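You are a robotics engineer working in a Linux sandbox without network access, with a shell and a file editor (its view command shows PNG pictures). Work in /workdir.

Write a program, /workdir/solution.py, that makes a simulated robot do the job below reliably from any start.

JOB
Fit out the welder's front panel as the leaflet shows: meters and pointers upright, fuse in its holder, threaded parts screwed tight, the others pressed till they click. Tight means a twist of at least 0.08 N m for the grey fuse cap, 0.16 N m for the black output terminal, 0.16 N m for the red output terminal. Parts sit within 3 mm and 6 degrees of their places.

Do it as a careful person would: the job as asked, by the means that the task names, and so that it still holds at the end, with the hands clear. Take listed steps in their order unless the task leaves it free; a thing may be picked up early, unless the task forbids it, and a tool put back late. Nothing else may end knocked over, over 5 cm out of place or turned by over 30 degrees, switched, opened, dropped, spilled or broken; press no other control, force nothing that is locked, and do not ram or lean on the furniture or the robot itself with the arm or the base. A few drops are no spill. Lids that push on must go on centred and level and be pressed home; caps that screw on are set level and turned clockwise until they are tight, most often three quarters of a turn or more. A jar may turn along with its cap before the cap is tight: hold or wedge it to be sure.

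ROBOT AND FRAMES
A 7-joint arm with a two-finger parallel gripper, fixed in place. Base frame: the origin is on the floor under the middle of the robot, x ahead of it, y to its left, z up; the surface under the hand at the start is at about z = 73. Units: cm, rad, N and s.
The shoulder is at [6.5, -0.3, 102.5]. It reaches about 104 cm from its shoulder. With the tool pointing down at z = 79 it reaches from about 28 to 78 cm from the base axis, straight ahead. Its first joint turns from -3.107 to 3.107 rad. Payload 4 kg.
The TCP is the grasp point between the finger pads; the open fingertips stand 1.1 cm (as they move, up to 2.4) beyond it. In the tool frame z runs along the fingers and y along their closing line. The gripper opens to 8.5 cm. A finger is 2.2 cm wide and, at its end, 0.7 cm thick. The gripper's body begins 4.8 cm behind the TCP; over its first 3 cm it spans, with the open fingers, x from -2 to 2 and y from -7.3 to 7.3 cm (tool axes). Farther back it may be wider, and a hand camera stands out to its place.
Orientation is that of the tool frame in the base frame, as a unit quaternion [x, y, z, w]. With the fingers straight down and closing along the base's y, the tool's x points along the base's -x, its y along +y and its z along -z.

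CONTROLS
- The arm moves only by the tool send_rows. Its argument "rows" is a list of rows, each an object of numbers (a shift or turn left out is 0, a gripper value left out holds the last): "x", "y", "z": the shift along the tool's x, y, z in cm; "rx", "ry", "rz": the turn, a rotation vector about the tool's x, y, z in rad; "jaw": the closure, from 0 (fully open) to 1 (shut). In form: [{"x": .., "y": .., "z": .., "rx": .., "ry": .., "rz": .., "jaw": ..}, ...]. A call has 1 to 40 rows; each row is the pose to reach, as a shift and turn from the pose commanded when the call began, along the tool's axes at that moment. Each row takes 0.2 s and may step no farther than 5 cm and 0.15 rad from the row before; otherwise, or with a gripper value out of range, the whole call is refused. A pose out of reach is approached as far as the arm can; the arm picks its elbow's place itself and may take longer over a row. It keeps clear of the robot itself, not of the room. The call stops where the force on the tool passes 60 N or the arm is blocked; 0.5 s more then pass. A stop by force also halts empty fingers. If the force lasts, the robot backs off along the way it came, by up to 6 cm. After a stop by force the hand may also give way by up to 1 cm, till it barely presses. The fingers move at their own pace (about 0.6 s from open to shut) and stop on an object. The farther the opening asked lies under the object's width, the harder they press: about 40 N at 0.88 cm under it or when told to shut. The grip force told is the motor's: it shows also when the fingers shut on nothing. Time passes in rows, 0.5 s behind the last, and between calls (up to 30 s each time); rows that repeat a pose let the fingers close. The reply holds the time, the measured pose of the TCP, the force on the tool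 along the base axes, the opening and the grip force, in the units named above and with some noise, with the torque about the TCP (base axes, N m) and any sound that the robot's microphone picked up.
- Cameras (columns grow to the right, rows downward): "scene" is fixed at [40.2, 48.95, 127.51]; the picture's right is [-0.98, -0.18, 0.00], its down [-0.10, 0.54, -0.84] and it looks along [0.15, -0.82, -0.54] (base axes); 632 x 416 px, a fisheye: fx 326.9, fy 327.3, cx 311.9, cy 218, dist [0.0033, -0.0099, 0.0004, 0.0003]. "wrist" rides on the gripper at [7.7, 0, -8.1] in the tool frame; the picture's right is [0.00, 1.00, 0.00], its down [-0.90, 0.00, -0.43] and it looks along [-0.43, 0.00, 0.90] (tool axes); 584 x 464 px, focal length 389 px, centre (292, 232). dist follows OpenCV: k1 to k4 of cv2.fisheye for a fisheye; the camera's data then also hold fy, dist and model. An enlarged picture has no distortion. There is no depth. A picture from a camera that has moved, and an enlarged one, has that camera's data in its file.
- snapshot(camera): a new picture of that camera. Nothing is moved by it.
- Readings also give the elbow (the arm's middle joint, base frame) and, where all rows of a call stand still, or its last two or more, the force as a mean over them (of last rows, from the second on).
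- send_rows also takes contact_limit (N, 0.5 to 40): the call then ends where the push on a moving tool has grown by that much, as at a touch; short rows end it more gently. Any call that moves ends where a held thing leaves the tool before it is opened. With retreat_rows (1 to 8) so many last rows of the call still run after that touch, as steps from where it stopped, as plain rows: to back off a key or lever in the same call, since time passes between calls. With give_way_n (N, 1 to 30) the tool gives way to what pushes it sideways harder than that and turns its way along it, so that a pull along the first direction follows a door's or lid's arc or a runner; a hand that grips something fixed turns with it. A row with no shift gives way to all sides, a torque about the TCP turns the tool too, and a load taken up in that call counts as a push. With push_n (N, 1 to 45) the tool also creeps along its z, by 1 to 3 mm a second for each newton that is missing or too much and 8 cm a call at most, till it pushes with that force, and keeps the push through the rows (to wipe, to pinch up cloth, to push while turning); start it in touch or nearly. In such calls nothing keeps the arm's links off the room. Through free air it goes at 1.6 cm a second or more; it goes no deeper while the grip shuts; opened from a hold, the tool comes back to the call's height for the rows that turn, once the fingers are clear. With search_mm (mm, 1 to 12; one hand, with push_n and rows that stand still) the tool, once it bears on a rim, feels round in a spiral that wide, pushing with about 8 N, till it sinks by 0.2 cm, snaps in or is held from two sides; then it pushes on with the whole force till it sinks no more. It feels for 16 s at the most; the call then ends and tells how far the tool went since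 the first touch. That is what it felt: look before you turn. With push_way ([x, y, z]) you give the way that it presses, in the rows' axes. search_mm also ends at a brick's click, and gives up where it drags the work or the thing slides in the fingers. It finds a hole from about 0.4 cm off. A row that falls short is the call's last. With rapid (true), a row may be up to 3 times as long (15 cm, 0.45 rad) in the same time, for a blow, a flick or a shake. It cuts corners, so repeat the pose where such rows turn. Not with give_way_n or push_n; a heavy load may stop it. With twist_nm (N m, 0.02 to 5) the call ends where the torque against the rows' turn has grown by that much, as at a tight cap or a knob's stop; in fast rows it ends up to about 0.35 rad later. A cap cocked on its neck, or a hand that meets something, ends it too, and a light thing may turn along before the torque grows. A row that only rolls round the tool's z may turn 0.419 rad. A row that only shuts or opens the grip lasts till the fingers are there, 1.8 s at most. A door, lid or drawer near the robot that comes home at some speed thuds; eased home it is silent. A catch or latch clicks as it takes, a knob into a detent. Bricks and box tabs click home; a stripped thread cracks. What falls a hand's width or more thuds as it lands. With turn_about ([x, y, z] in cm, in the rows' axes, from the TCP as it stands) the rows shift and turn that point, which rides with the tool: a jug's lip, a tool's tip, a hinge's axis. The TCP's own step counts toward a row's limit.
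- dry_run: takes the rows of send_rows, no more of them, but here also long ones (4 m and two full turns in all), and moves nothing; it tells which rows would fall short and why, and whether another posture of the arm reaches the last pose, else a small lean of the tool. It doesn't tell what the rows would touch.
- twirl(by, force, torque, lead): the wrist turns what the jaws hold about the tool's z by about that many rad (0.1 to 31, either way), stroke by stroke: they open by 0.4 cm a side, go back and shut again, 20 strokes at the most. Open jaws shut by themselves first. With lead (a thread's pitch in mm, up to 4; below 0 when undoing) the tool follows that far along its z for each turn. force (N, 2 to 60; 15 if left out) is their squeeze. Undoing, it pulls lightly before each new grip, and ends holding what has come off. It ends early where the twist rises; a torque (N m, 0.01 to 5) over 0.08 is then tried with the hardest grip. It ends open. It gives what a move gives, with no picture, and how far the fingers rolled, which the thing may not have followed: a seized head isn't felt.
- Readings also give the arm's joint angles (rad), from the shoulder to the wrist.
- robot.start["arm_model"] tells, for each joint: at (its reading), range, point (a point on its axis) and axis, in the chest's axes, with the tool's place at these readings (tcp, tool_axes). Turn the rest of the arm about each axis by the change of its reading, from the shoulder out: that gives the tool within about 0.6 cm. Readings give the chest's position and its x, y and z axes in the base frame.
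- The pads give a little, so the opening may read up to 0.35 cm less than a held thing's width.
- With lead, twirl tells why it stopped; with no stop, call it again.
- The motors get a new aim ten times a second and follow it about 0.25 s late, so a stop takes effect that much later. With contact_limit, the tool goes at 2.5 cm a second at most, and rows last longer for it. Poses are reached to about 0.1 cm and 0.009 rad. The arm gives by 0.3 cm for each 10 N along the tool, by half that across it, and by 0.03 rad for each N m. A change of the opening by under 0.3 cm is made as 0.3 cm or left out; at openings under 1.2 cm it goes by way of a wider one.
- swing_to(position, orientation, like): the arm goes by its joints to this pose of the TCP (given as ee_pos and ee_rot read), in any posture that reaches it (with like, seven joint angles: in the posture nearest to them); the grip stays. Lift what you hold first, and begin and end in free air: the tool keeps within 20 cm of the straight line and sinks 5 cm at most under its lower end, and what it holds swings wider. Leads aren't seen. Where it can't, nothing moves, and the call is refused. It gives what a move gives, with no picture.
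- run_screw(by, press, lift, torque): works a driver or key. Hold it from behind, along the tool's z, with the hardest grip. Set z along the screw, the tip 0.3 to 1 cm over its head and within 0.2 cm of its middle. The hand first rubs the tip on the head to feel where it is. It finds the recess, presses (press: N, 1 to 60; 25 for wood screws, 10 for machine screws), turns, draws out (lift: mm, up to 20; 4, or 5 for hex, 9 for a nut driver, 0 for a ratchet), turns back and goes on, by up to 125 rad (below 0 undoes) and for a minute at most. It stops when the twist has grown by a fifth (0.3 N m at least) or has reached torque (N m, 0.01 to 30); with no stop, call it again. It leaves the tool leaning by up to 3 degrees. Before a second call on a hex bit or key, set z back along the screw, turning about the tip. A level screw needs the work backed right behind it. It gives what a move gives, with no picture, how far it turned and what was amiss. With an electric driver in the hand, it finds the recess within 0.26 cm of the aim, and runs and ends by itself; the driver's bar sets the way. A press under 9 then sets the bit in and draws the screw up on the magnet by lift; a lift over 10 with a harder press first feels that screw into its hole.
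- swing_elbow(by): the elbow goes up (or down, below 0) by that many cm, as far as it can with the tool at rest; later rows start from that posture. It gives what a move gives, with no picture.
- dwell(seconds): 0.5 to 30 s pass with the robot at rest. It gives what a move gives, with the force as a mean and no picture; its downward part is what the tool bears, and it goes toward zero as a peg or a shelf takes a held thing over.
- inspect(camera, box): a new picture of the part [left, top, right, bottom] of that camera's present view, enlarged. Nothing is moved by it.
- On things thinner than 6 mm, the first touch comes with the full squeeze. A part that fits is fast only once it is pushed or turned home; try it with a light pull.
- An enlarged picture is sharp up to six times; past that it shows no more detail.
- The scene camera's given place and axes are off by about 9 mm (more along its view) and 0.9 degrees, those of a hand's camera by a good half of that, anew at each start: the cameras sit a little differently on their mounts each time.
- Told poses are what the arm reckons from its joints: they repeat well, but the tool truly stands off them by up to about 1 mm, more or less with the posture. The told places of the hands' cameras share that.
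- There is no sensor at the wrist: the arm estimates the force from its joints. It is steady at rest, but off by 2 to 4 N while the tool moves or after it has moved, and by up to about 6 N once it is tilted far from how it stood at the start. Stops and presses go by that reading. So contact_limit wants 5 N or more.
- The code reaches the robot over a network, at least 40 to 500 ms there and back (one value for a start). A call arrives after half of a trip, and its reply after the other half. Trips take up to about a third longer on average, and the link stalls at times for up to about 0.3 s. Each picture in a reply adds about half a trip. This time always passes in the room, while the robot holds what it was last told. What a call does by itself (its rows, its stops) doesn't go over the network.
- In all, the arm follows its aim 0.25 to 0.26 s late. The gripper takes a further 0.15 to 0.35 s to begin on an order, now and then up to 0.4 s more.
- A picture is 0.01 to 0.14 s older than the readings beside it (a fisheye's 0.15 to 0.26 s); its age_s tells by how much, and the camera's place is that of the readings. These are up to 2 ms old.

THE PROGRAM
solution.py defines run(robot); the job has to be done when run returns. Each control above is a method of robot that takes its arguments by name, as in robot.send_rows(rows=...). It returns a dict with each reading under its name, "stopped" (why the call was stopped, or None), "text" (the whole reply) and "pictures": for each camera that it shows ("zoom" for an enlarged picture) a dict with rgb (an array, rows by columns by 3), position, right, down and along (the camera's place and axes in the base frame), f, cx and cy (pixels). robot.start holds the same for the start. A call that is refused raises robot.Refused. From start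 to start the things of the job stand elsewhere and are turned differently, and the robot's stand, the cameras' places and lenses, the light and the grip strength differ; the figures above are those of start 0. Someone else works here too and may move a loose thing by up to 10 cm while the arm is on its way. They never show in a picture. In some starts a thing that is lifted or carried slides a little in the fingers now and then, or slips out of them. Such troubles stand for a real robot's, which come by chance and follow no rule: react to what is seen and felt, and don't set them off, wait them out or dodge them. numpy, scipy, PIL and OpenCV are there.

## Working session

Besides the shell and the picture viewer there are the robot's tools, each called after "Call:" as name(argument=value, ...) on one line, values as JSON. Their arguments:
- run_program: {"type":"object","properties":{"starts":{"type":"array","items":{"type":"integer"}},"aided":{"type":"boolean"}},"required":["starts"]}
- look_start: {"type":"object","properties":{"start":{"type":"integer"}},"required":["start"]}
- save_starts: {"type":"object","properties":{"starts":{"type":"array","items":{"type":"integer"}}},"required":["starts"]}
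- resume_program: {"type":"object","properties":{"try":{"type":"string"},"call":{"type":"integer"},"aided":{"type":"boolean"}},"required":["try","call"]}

Start 0 reads:
time_s: 0.0
ee_pos: [27.87, 42.26, 98.97]
ee_rot: [0.0, 1.0, 0.0, 0.0]
wrist_force: [0.0, 0.0, 0.0]
moment: [0.0, 0.0, 0.0]
finger_gap: 8.52
gripper_force: 0.0
joint angles: [1.086, 0.442, -0.007, 1.473, 0.003, 1.225, 2.049]
elbow: [14.9, 15.69, 140.5]
chest position: [-0.01, -0.01, 102.46]
chest axes: [[1.0, -0.0002, 0.0], [0.0002, 1.0, 0.0], [0.0, 0.0, 1.0]]
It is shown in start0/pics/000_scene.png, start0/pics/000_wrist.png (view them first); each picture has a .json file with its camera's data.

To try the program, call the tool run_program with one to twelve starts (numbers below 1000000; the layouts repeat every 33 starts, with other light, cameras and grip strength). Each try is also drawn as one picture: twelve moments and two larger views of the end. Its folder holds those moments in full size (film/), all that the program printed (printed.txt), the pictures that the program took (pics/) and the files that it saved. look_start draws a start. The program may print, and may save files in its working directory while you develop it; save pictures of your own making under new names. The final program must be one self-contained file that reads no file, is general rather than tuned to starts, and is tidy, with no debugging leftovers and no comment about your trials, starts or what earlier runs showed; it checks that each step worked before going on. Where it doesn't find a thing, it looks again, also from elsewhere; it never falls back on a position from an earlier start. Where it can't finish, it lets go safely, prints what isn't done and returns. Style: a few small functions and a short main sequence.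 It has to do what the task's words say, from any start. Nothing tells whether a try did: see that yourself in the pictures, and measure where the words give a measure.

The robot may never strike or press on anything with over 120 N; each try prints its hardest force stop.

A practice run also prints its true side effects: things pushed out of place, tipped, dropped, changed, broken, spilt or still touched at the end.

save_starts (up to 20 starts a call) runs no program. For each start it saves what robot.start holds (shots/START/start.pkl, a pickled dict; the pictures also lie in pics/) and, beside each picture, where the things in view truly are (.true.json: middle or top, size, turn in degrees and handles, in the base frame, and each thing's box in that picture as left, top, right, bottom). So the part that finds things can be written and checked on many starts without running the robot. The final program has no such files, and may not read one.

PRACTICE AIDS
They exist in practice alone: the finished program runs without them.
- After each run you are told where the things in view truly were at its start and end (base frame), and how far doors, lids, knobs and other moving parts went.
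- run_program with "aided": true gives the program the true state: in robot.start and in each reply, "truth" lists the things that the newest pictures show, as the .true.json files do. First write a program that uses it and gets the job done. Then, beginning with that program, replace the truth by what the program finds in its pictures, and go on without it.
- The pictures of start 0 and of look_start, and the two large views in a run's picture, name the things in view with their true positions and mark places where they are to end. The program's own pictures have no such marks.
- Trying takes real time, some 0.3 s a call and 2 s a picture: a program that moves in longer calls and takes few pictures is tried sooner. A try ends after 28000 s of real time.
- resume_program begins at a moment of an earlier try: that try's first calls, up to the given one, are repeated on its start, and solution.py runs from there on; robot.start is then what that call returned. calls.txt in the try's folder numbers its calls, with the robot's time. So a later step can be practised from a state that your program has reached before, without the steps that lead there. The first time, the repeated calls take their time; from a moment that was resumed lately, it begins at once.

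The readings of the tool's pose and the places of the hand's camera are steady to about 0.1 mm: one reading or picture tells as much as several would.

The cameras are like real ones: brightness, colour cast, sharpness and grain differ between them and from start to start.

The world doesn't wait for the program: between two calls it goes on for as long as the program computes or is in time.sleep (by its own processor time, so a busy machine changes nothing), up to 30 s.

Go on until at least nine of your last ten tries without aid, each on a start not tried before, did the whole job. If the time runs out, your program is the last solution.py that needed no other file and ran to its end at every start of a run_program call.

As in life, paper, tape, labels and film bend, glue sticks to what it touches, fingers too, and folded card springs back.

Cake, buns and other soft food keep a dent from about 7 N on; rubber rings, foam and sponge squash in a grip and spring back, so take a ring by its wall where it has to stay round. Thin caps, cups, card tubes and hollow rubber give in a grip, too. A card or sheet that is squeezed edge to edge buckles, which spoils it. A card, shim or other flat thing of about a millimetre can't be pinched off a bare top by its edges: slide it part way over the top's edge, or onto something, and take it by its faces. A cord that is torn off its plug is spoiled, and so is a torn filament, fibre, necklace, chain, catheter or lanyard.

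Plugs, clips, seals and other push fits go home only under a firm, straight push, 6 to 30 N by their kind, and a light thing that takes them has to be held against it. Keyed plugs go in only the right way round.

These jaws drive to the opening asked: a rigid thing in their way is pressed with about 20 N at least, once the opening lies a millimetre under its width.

```bash
cd /workdir; ls -laR . | head -50; cat start0/pics/*.json; nproc; free -g; python3 -V
```

```text
.:
total 16
drwxr-xr-x  4 agent agent 4096 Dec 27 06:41 .
drwxr-xr-x 22 root  root  4096 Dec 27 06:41 ..
drwxr-xr-x  2 agent agent 4096 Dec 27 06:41 pics
drwxr-xr-x  3 agent agent 4096 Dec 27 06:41 start0

./pics:
total 8
drwxr-xr-x 2 agent agent 4096 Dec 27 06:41 .
drwxr-xr-x 4 agent agent 4096 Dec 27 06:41 ..

./start0:
total 12
drwxr-xr-x 3 agent agent 4096 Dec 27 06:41 .
drwxr-xr-x 4 agent agent 4096 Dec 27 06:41 ..
drwxr-xr-x 2 agent agent 4096 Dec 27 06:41 pics

./start0/pics:
total 760
drwxr-xr-x 2 agent agent   4096 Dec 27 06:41 .
drwxr-xr-x 3 agent agent   4096 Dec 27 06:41 ..
-rw-r--r-- 1 agent agent    271 Jan  1  1970 000_scene.json
-rw-r--r-- 1 agent agent 423808 Jan  1  1970 000_scene.png
-rw-r--r-- 1 agent agent    194 Jan  1  1970 000_wrist.json
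-rw-r--r-- 1 agent agent 332566 Jan  1  1970 000_wrist.png
{"position": [40.2, 48.95, 127.51], "right": [-0.9828, -0.1849, 0.0], "down": [-0.1007, 0.5353, -0.8387], "along": [0.155, -0.8242, -0.5447], "f": 326.9, "cx": 311.9, "cy": 218.0, "fy": 327.3, "dist": [0.0033, -0.0099, 0.0004, 0.0003], "model": "fisheye", "age_s": 0.176}{"position": [20.38, 42.29, 107.13], "right": [-0.0002, 1.0, 0.0007], "down": [0.9025, -0.0001, 0.4308], "along": [0.4308, 0.0007, -0.9025], "f": 389.1, "cx": 292.0, "cy": 232.0, "age_s": 0.036}2
               total        used        free      shared  buff/cache   available
Mem:               3           0           3           0           0           3
Swap:              0           0           0
Python 3.13.15
```

View /workdir/start0/pics/000_scene.png

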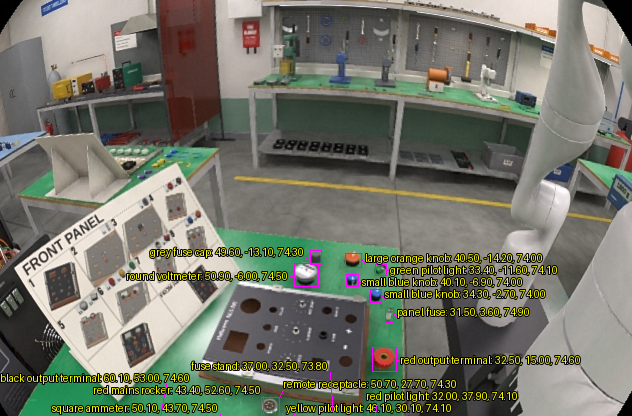

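View /workdir/start0/pics/000_wrist.png

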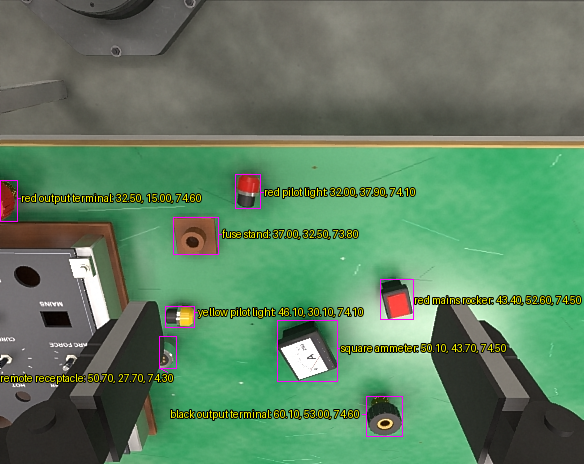

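Call:
save_starts(starts=[0,1,2,3,4,5,6,7,8,9,10,11,12,13,14,15,16,17,18,19])

```text
shots/0: start.pkl, pics/000_scene.true.json, pics/000_wrist.true.json
shots/1: start.pkl, pics/000_scene.true.json, pics/000_wrist.true.json
shots/2: start.pkl, pics/000_scene.true.json, pics/000_wrist.true.json
shots/3: start.pkl, pics/000_scene.true.json, pics/000_wrist.true.json
shots/4: start.pkl, pics/000_scene.true.json, pics/000_wrist.true.json
shots/5: start.pkl, pics/000_scene.true.json, pics/000_wrist.true.json
shots/6: start.pkl, pics/000_scene.true.json, pics/000_wrist.true.json
shots/7: start.pkl, pics/000_scene.true.json, pics/000_wrist.true.json
shots/8: start.pkl, pics/000_scene.true.json, pics/000_wrist.true.json
shots/9: start.pkl, pics/000_scene.true.json, pics/000_wrist.true.json
shots/10: start.pkl, pics/000_scene.true.json, pics/000_wrist.true.json
shots/11: start.pkl, pics/000_scene.true.json, pics/000_wrist.true.json
shots/12: start.pkl, pics/000_scene.true.json, pics/000_wrist.true.json
shots/13: start.pkl, pics/000_scene.true.json, pics/000_wrist.true.json
shots/14: start.pkl, pics/000_scene.true.json, pics/000_wrist.true.json
shots/15: start.pkl, pics/000_scene.true.json, pics/000_wrist.true.json
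shots/16: start.pkl, pics/000_scene.true.json, pics/000_wrist.true.json
shots/17: start.pkl, pics/000_scene.true.json, pics/000_wrist.true.json
shots/18: start.pkl, pics/000_scene.true.json, pics/000_wrist.true.json
shots/19: start.pkl, pics/000_scene.true.json, pics/000_wrist.true.json
```

Call:
look_start(start=1)

```text
time_s: 0.0
ee_pos: [45.99, -0.64, 106.22]
ee_rot: [0.0, 1.0, 0.0, 0.001]
wrist_force: [0.0, 0.0, 0.0]
moment: [0.0, 0.0, 0.0]
finger_gap: 8.51
gripper_force: 0.0
joint angles: [0.939, 0.621, 1.656, 1.585, -0.62, 1.609, -2.431]
elbow: [21.79, 19.38, 136.28]
chest position: [0.01, 0.02, 102.48]
chest axes: [[1.0, -0.0002, 0.0], [0.0002, 1.0, 0.0], [0.0, 0.0, 1.0]]
pictures: runs/002_start1/pics/000_scene.png, runs/002_start1/pics/000_wrist.png
```

```bash
cd /workdir; cat shots/0/pics/000_scene.true.json; echo; cat shots/0/pics/000_wrist.true.json; python3 -c "
import pickle
s=pickle.load(open('shots/0/start.pkl','rb'))
for k,v in s.items():
    if k!='pictures': print(k,v)
print({k:{a:(b if a!='rgb' else b.shape) for a,b in v.items()} for k,v in s['pictures'].items()})
"; pip list 2>/dev/null
```

```text
{"time_s": 0.0, "things": [{"name": "panel fuse", "centre": [31.5, 3.6, 74.9], "size": [1.0, 1.0, 3.8], "yaw": -153.0, "tilt": 0, "foot_top_z": [73.0, 76.8], "box": [385, 307, 393, 322]}, {"name": "square ammeter", "centre": [50.1, 43.7, 74.5], "size": [5.6, 4.8, 3.0], "yaw": -155.0, "tilt": 0, "foot_top_z": [73.0, 76.0], "box": [224, 474, 272, 515]}, {"name": "round voltmeter", "centre": [50.9, -6.0, 74.5], "size": [5.2, 5.2, 3.0], "yaw": -25.0, "tilt": 0, "foot_top_z": [73.0, 76.0], "box": [294, 263, 318, 286]}, {"name": "green pilot light", "centre": [33.4, -11.6, 74.1], "size": [2.2, 2.2, 2.8], "yaw": 49.0, "tilt": 96, "foot_top_z": [72.9, 75.3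], "box": [375, 264, 386, 275]}, {"name": "yellow pilot light", "centre": [46.1, 30.1, 74.1], "size": [2.2, 2.2, 2.8], "yaw": 85.0, "tilt": 96, "foot_top_z": [72.9, 75.3], "box": [286, 417, 302, 435]}, {"name": "red pilot light", "centre": [32.0, 37.9, 74.1], "size": [2.2, 2.2, 2.8], "yaw": 169.0, "tilt": 96, "foot_top_z": [72.9, 75.3], "box": [366, 473, 389, 490]}, {"name": "large orange knob", "centre": [40.5, -14.2, 74.0], "size": [3.8, 3.8, 2.0], "yaw": 166.0, "tilt": 0, "foot_top_z": [73.0, 74.9], "box": [345, 253, 361, 267]}, {"name": "small blue knob", "centre": [34.3, -2.7, 74.0], "size": [2.4, 2.4, 2.0], "yaw": 161.0, "tilt": 0, "foot_top_z": [73.0, 74.9], "box": [370, 289, 381, 302]}, {"name": "small blue knob", "centre": [40.1, -6.9, 74.0], "size": [2.4, 2.4, 2.0], "yaw": 20.0, "tilt": 0, "foot_top_z": [73.0, 74.9], "box": [346, 274, 358, 286]}, {"name": "red mains rocker", "centre": [43.4, 52.6, 74.5], "size": [3.3, 2.6, 3.0], "yaw": -163.0, "tilt": 0, "foot_top_z": [73.0, 76.0], "box": [267, 548, 296, 567]}, {"name": "remote receptacle", "centre": [50.7, 27.7, 74.3], "size": [2.8, 2.8, 2.6], "yaw": 118.0, "tilt": 0, "foot_top_z": [73.0, 75.6], "box": [261, 397, 279, 417]}, {"name": "grey fuse cap", "centre": [49.6, -13.1, 74.3], "size": [2.5, 2.5, 2.6], "yaw": 118.0, "tilt": 0, "foot_top_z": [73.0, 75.6], "box": [310, 250, 321, 264]}, {"name": "black output terminal", "centre": [60.1, 53.0, 74.6], "size": [3.8, 3.8, 3.2], "yaw": -54.0, "tilt": 0, "foot_top_z": [73.0, 76.2], "box": [144, 507, 189, 543]}, {"name": "red output terminal", "centre": [32.5, 15.0, 74.6], "size": [3.8, 3.8, 3.2], "yaw": 35.0, "tilt": 0, "foot_top_z": [73.0, 76.2], "box": [372, 347, 396, 371]}, {"name": "fuse stand", "centre": [37.0, 32.5, 73.8], "size": [4.0, 4.0, 1.6], "yaw": -90.0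, "tilt": 0, "foot_top_z": [73.0, 74.6], "box": [334, 435, 362, 462]}]}
{"time_s": 0.0, "things": [{"name": "panel fuse", "centre": [31.5, 3.6, 74.9], "size": [1.0, 1.0, 3.8], "yaw": -153.0, "tilt": 0, "foot_top_z": [73.0, 76.8]}, {"name": "square ammeter", "centre": [50.1, 43.7, 74.5], "size": [5.6, 4.8, 3.0], "yaw": -155.0, "tilt": 0, "foot_top_z": [73.0, 76.0], "box": [277, 320, 337, 381]}, {"name": "round voltmeter", "centre": [50.9, -6.0, 74.5], "size": [5.2, 5.2, 3.0], "yaw": -25.0, "tilt": 0, "foot_top_z": [73.0, 76.0]}, {"name": "green pilot light", "centre": [33.4, -11.6, 74.1], "size": [2.2, 2.2, 2.8], "yaw": 49.0, "tilt": 96, "foot_top_z": [72.9, 75.3]}, {"name": "yellow pilot light", "centre": [46.1, 30.1, 74.1], "size": [2.2, 2.2, 2.8], "yaw": 85.0, "tilt": 96, "foot_top_z": [72.9, 75.3], "box": [165, 306, 194, 327]}, {"name": "red pilot light", "centre": [32.0, 37.9, 74.1], "size": [2.2, 2.2, 2.8], "yaw": 169.0, "tilt": 96, "foot_top_z": [72.9, 75.3], "box": [235, 174, 260, 208]}, {"name": "large orange knob", "centre": [40.5, -14.2, 74.0], "size": [3.8, 3.8, 2.0], "yaw": 166.0, "tilt": 0, "foot_top_z": [73.0, 74.9]}, {"name": "small blue knob", "centre": [34.3, -2.7, 74.0], "size": [2.4, 2.4, 2.0], "yaw": 161.0, "tilt": 0, "foot_top_z": [73.0, 74.9]}, {"name": "small blue knob", "centre": [40.1, -6.9, 74.0], "size": [2.4, 2.4, 2.0], "yaw": 20.0, "tilt": 0, "foot_top_z": [73.0, 74.9]}, {"name": "red mains rocker", "centre": [43.4, 52.6, 74.5], "size": [3.3, 2.6, 3.0], "yaw": -163.0, "tilt": 0, "foot_top_z": [73.0, 76.0], "box": [380, 279, 413, 319]}, {"name": "remote receptacle", "centre": [50.7, 27.7, 74.3], "size": [2.8, 2.8, 2.6], "yaw": 118.0, "tilt": 0, "foot_top_z": [73.0, 75.6], "box": [159, 336, 176, 368]}, {"name": "grey fuse cap", "centre": [49.6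, -13.1, 74.3], "size": [2.5, 2.5, 2.6], "yaw": 118.0, "tilt": 0, "foot_top_z": [73.0, 75.6]}, {"name": "black output terminal", "centre": [60.1, 53.0, 74.6], "size": [3.8, 3.8, 3.2], "yaw": -54.0, "tilt": 0, "foot_top_z": [73.0, 76.2], "box": [366, 396, 402, 436]}, {"name": "red output terminal", "centre": [32.5, 15.0, 74.6], "size": [3.8, 3.8, 3.2], "yaw": 35.0, "tilt": 0, "foot_top_z": [73.0, 76.2], "box": [0, 180, 17, 221]}, {"name": "fuse stand", "centre": [37.0, 32.5, 73.8], "size": [4.0, 4.0, 1.6], "yaw": -90.0, "tilt": 0, "foot_top_z": [73.0, 74.6], "box": [173, 217, 218, 254]}]}stopped None
text time_s: 0.0
ee_pos: [27.87, 42.26, 98.97]
ee_rot: [0.0, 1.0, 0.0, 0.0]
wrist_force: [0.0, 0.0, 0.0]
moment: [0.0, 0.0, 0.0]
finger_gap: 8.52
gripper_force: 0.0
joint angles: [1.086, 0.442, -0.007, 1.473, 0.003, 1.225, 2.049]
elbow: [14.9, 15.69, 140.5]
chest position: [-0.01, -0.01, 102.46]
chest axes: [[1.0, -0.0002, 0.0], [0.0002, 1.0, 0.0], [0.0, 0.0, 1.0]]
time_s 0.0
ee_pos [27.87, 42.26, 98.97]
ee_rot [0.0, 1.0, 0.0, 0.0]
wrist_force [0.0, 0.0, 0.0]
moment [0.0, 0.0, 0.0]
finger_gap 8.52
gripper_force 0.0
joint angles [1.086, 0.442, -0.007, 1.473, 0.003, 1.225, 2.049]
elbow [14.9, 15.69, 140.5]
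chest position [-0.01, -0.01, 102.46]
chest axes [[1.0, -0.0002, 0.0], [0.0002, 1.0, 0.0], [0.0, 0.0, 1.0]]
arm_model {'at': [1.08647, 0.44174, -0.00611, 1.47358, 0.00262, 1.22592, 2.04971], 'range': [[-3.05433, 3.05433], [-2.19911, 2.19911], [-3.05433, 3.05433], [0.03491, 2.53073], [-3.05433, 3.05433], [-2.04204, 2.04204], [-3.05433, 3.05433]], 'point': [[6.0, 0.0, -12.84], [6.48, -0.25, 0.0], [11.23, 7.41, 19.02], [14.85, 15.66, 38.04], [23.31, 33.38, 31.0], [27.88, 42.24, 27.43], [27.86, 42.26, 10.68]], 'axis': [[0.0, 0.0, 1.0], [-0.885, 0.4657, 0.0], [-0.1991, -0.3783, -0.904], [-0.8875, 0.4607, 0.0026], [-0.4329, -0.8358, 0.3376], [-0.8879, 0.46, 0.0001], [-0.0001, -0.0004, 1.0]], 'slides': [False, False, False, False, False, False, False], 'tcp': [27.86, 42.26, -3.52], 'tool_axes': [[-1.0, -0.001, -0.0001], [-0.001, 1.0, 0.0004], [0.0001, 0.0004, -1.0]]}
{'scene': {'position': array([ 40.2 ,  48.95, 127.51]), 'right': array([-0.9828, -0.1849,  0.    ]), 'down': array([-0.1007,  0.5353, -0.8387]), 'along': array([ 0.155 , -0.8242, -0.5447]), 'f': 326.9, 'cx': 311.9, 'cy': 218.0, 'fy': 327.3, 'dist': array([ 0.0033, -0.0099,  0.0004,  0.0003]), 'model': 'fisheye', 'age_s': 0.176, 'rgb': (416, 632, 3)}, 'wrist': {'position': array([ 20.38,  42.29, 107.13]), 'right': array([-2.e-04,  1.e+00,  7.e-04]), 'down': array([ 9.025e-01, -1.000e-04,  4.308e-01]), 'along': array([ 4.308e-01,  7.000e-04, -9.025e-01]), 'f': 389.1, 'cx': 292.0, 'cy': 232.0, 'age_s': 0.036, 'rgb': (464, 584, 3)}}
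```

View /workdir/runs/002_start1/pics/000_scene.png

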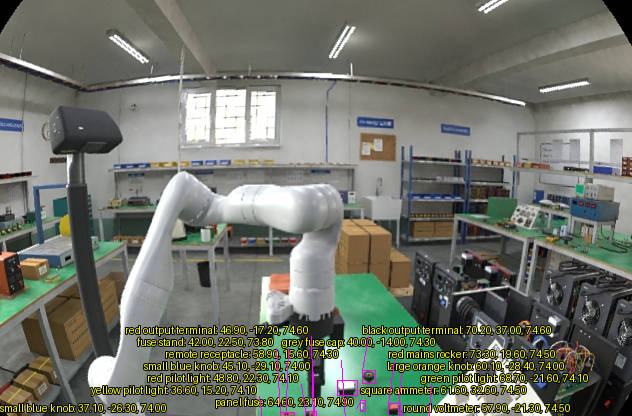

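View /workdir/runs/002_start1/pics/000_wrist.png

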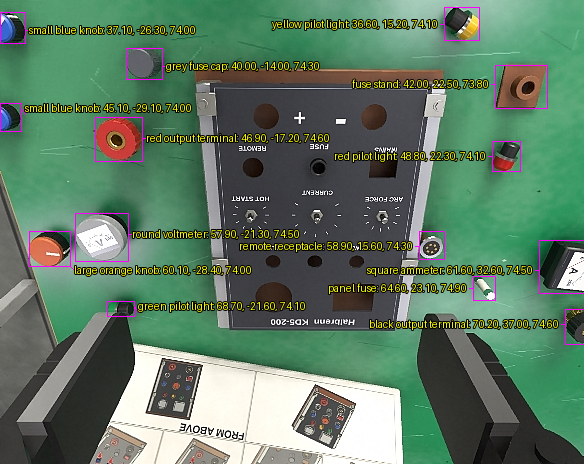

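Call:
save_starts(starts=[20,21,22,23,24,25,26,27,28,29,30,31,32])

```text
shots/20: start.pkl, pics/000_scene.true.json, pics/000_wrist.true.json
shots/21: start.pkl, pics/000_scene.true.json, pics/000_wrist.true.json
shots/22: start.pkl, pics/000_scene.true.json, pics/000_wrist.true.json
shots/23: start.pkl, pics/000_scene.true.json, pics/000_wrist.true.json
shots/24: start.pkl, pics/000_scene.true.json, pics/000_wrist.true.json
shots/25: start.pkl, pics/000_scene.true.json, pics/000_wrist.true.json
shots/26: start.pkl, pics/000_scene.true.json, pics/000_wrist.true.json
shots/27: start.pkl, pics/000_scene.true.json, pics/000_wrist.true.json
shots/28: start.pkl, pics/000_scene.true.json, pics/000_wrist.true.json
shots/29: start.pkl, pics/000_scene.true.json, pics/000_wrist.true.json
shots/30: start.pkl, pics/000_scene.true.json, pics/000_wrist.true.json
shots/31: start.pkl, pics/000_scene.true.json, pics/000_wrist.true.json
shots/32: start.pkl, pics/000_scene.true.json, pics/000_wrist.true.json
```

```bash
cd /workdir; mkdir -p view; cat > sheet.py <<'E'
import pickle, numpy as np, cv2
for cam in ['wrist','scene']:
  for k in range(3):
    ims=[]
    for i in range(k*12,k*12+12):
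        if i<33:
            s=pickle.load(open(f'shots/{i}/start.pkl','rb'))
            im=cv2.resize(s['pictures'][cam]['rgb'][:,:,::-1],(480,380),interpolation=cv2.INTER_AREA)
            cv2.putText(im,str(i),(5,25),0,0.9,(0,255,255),2)
        else: im=np.zeros((380,480,3),np.uint8)
        ims.append(im)
    cv2.imwrite(f'view/{cam}{k}.jpg',np.vstack([np.hstack(ims[r*4:r*4+4]) for r in range(3)]))
for i in range(33):
    s=pickle.load(open(f'shots/{i}/start.pkl','rb'))
    w=s['pictures']['wrist'];c=s['pictures']['scene']
    print(i,s['ee_pos'],s['ee_rot'],s['chest position'],w['f'],w['rgb'].shape,np.round(w['position']-s['ee_pos'],2),c['position'],c['along'].round(2))
E
python3 sheet.py; python3 -c "import cv2,scipy,numpy;print(cv2.__version__,scipy.__version__,numpy.__version__)"; python3 -c "import torch"; python3 -c "import sklearn"; python3 -c "import matplotlib"; which gcc g++ cc
```

```text
0 [27.87, 42.26, 98.97] [0.0, 1.0, 0.0, 0.0] [-0.01, -0.01, 102.46] 389.1 (464, 584, 3) [-7.49  0.03  8.16] [ 40.2   48.95 127.51] [ 0.16 -0.82 -0.54]
1 [45.99, -0.64, 106.22] [0.0, 1.0, 0.0, 0.001] [0.01, 0.02, 102.48] 389.1 (464, 584, 3) [-7.83 -0.01  8.15] [ 40.14 -48.74 144.  ] [ 0.11  0.98 -0.16]
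2 [45.13, -8.88, 108.12] [0.001, 1.0, 0.0, 0.0] [0.01, -0.0, 102.46] 389.1 (464, 584, 3) [-7.6   0.2   8.16] [ 22.4   49.73 143.03] [ 0.32 -0.21 -0.92]
3 [31.75, -33.27, 105.53] [0.0, 1.0, 0.0, 0.0] [0.0, 0.02, 102.49] 389.1 (464, 584, 3) [-7.87  0.02  8.17] [ 22.   -64.1  127.31] [ 0.    0.71 -0.71]
4 [48.38, -18.51, 102.92] [-0.001, 1.0, 0.0, 0.0] [-0.0, -0.0, 102.47] 389.1 (464, 584, 3) [-7.61  0.09  8.11] [  6.05  49.82 127.51] [ 0.82 -0.14 -0.55]
5 [21.38, 42.4, 105.21] [0.0, 1.0, 0.0, 0.0] [-0.0, 0.0, 102.48] 389.1 (464, 584, 3) [-7.75  0.11  8.16] [ 40.87 -49.36 143.52] [ 0.68  0.5  -0.54]
6 [45.71, -5.13, 103.54] [0.0, 1.0, 0.0, 0.0] [-0.01, -0.01, 102.48] 389.1 (464, 584, 3) [-7.8   0.1   8.14] [ 41.13  49.8  127.64] [ 0.88 -0.16 -0.44]
7 [46.57, -11.32, 101.73] [0.0, 1.0, 0.0, -0.001] [0.01, -0.0, 102.47] 389.1 (464, 584, 3) [-7.75  0.19  8.16] [  5.11 -48.73 128.18] [ 0.09  1.   -0.02]
8 [44.7, 11.38, 107.39] [0.0, 1.0, 0.0, 0.001] [0.01, 0.01, 102.47] 389.1 (464, 584, 3) [-7.56 -0.07  8.17] [ 22.02  49.2  127.21] [ 0.02 -0.63 -0.78]
9 [52.16, -15.28, 103.28] [0.0, 1.0, 0.0, 0.0] [-0.0, 0.01, 102.48] 389.1 (464, 584, 3) [-7.57  0.11  8.16] [  5.1   49.16 143.25] [ 0.08 -0.66 -0.75]
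10 [21.16, 36.53, 101.85] [0.0, 1.0, 0.0, 0.0] [0.01, -0.01, 102.47] 389.1 (464, 584, 3) [-7.86 -0.06  8.17] [ 40.66  64.17 127.5 ] [ 0.52 -0.65 -0.55]
11 [9.31, 36.53, 109.0] [0.0, 1.0, 0.0, 0.001] [0.0, 0.0, 102.47] 389.1 (464, 584, 3) [-7.84  0.05  8.15] [  5.01  64.41 143.08] [ 0.01 -0.46 -0.89]
12 [55.49, -0.16, 101.22] [0.001, 1.0, 0.0, 0.001] [-0.01, -0.01, 102.48] 389.1 (464, 584, 3) [-7.82 -0.16  8.15] [ 23.04 -49.27 128.14] [ 0.82  0.57 -0.05]
13 [34.19, 30.73, 107.64] [0.0, 1.0, 0.0, 0.0] [0.01, -0.01, 102.49] 389.1 (464, 584, 3) [-7.73 -0.16  8.15] [ 39.76  63.97 143.5 ] [-0.19 -0.81 -0.56]
14 [45.08, 9.07, 104.23] [0.0, 1.0, 0.0, 0.0] [-0.03, -0.01, 102.47] 389.1 (464, 584, 3) [-7.61 -0.2   8.18] [ 21.91  64.15 127.25] [-0.07 -0.66 -0.75]
15 [45.98, -1.42, 103.94] [0.0, 1.0, 0.0, 0.001] [-0.01, -0.01, 102.49] 389.1 (464, 584, 3) [-7.54 -0.01  8.16] [ 41.12 -64.69 127.68] [ 0.87  0.24 -0.42]
16 [21.83, 36.71, 106.56] [-0.001, 1.0, 0.001, 0.0] [-0.0, -0.01, 102.48] 389.1 (464, 584, 3) [-7.68  0.09  8.14] [ 23.07  49.41 143.83] [ 0.83 -0.46 -0.3 ]
17 [24.13, 39.11, 104.86] [0.0, 1.0, 0.0, 0.0] [0.02, -0.01, 102.48] 389.1 (464, 584, 3) [-7.57 -0.05  8.16] [ 40.15  48.89 127.6 ] [ 0.12 -0.87 -0.48]
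18 [-7.49, 43.86, 102.35] [0.0, 1.0, 0.0, 0.0] [-0.0, -0.01, 102.48] 389.1 (464, 584, 3) [-7.72 -0.16  8.17] [ 40.04  50.3  142.97] [ 0.03  0.23 -0.97]
19 [45.75, -12.03, 102.23] [0.0, 1.0, 0.001, 0.001] [-0.01, -0.01, 102.47] 389.1 (464, 584, 3) [-7.54 -0.07  8.15] [  5.85  64.9  143.27] [ 0.67 -0.08 -0.74]
20 [46.23, 14.38, 104.86] [0.0, 1.0, 0.001, 0.0] [-0.01, 0.01, 102.49] 389.1 (464, 584, 3) [-7.52  0.1   8.16] [  6.11  49.51 143.81] [ 0.87 -0.39 -0.32]
21 [54.32, 15.38, 106.62] [0.001, 1.0, 0.0, 0.001] [-0.03, -0.03, 102.48] 389.1 (464, 584, 3) [-7.83  0.07  8.18] [  5.42  65.18 143.02] [ 0.33  0.14 -0.93]
22 [45.78, -4.94, 105.99] [0.0, 1.0, 0.0, 0.001] [-0.01, -0.01, 102.46] 389.1 (464, 584, 3) [-7.93 -0.03  8.17] [  5.62  50.2  143.11] [ 0.49  0.16 -0.86]
23 [37.82, -26.07, 109.04] [0.0, 1.0, 0.001, 0.0] [-0.0, 0.0, 102.49] 389.1 (464, 584, 3) [-7.84  0.1   8.16] [ 40.65 -48.99 127.75] [ 0.51  0.78 -0.36]
24 [-8.82, 45.13, 99.13] [-0.001, 1.0, 0.0, 0.0] [-0.01, 0.0, 102.48] 389.1 (464, 584, 3) [-7.81 -0.04  8.17] [  5.22  64.33 127.14] [ 0.17 -0.52 -0.84]
25 [42.66, -30.83, 101.09] [0.0, 1.0, 0.0, 0.0] [0.01, 0.01, 102.48] 389.1 (464, 584, 3) [-7.72 -0.14  8.17] [ 22.62  63.9  128.39] [ 0.49 -0.86  0.14]
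26 [44.44, 11.83, 108.5] [-0.001, 1.0, 0.0, 0.0] [-0.02, -0.01, 102.48] 389.1 (464, 584, 3) [-7.96  0.03  8.14] [ 21.61 -64.45 143.12] [-0.31  0.43 -0.85]
27 [43.42, 7.04, 107.73] [0.0, 1.0, 0.0, 0.001] [-0.01, 0.01, 102.49] 389.1 (464, 584, 3) [-7.84 -0.01  8.16] [ 21.75 -48.75 128.26] [-0.2   0.98  0.04]
28 [21.01, 40.91, 108.58] [-0.001, 1.0, 0.001, 0.001] [-0.0, 0.01, 102.49] 389.1 (464, 584, 3) [-7.7  -0.16  8.14] [ 22.72  64.89 127.16] [ 0.56 -0.09 -0.82]
29 [46.57, -28.03, 102.53] [0.0, 1.0, -0.001, 0.001] [0.0, 0.01, 102.47] 389.1 (464, 584, 3) [-7.87 -0.04  8.15] [ 40.94  64.58 143.4 ] [ 0.72 -0.31 -0.62]
30 [45.91, 1.99, 108.62] [0.0, 1.0, 0.0, -0.001] [0.01, -0.01, 102.48] 389.1 (464, 584, 3) [-7.86 -0.11  8.2 ] [ 40.51  63.83 128.08] [ 0.4  -0.91 -0.1 ]
31 [43.48, 14.78, 106.04] [0.0, 1.0, 0.001, -0.002] [0.0, 0.0, 102.48] 389.1 (464, 584, 3) [-7.78 -0.01  8.2 ] [ 39.74 -49.5  143.06] [-0.21  0.39 -0.9 ]
32 [37.48, 21.5, 109.32] [0.0, 1.0, 0.0, 0.001] [-0.0, 0.01, 102.49] 389.1 (464, 584, 3) [-7.78  0.15  8.19] [ 40.74  49.15 143.62] [ 0.58 -0.67 -0.47]
4.12.0 1.16.1 2.3.5Traceback (most recent call last):
  File "<string>", line 1, in <module>
    import torch
ModuleNotFoundError: No module named 'torch'
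Traceback (most recent call last):
  File "<string>", line 1, in <module>
    import sklearn
ModuleNotFoundError: No module named 'sklearn'
Traceback (most recent call last):
  File "<string>", line 1, in <module>
    import matplotlib
ModuleNotFoundError: No module named 'matplotlib'
which: no gcc in (/usr/local/sbin:/usr/local/bin:/usr/sbin:/usr/bin:/sbin:/bin)
which: no g++ in (/usr/local/sbin:/usr/local/bin:/usr/sbin:/usr/bin:/sbin:/bin)
which: no cc in (/usr/local/sbin:/usr/local/bin:/usr/sbin:/usr/bin:/sbin:/bin)
```

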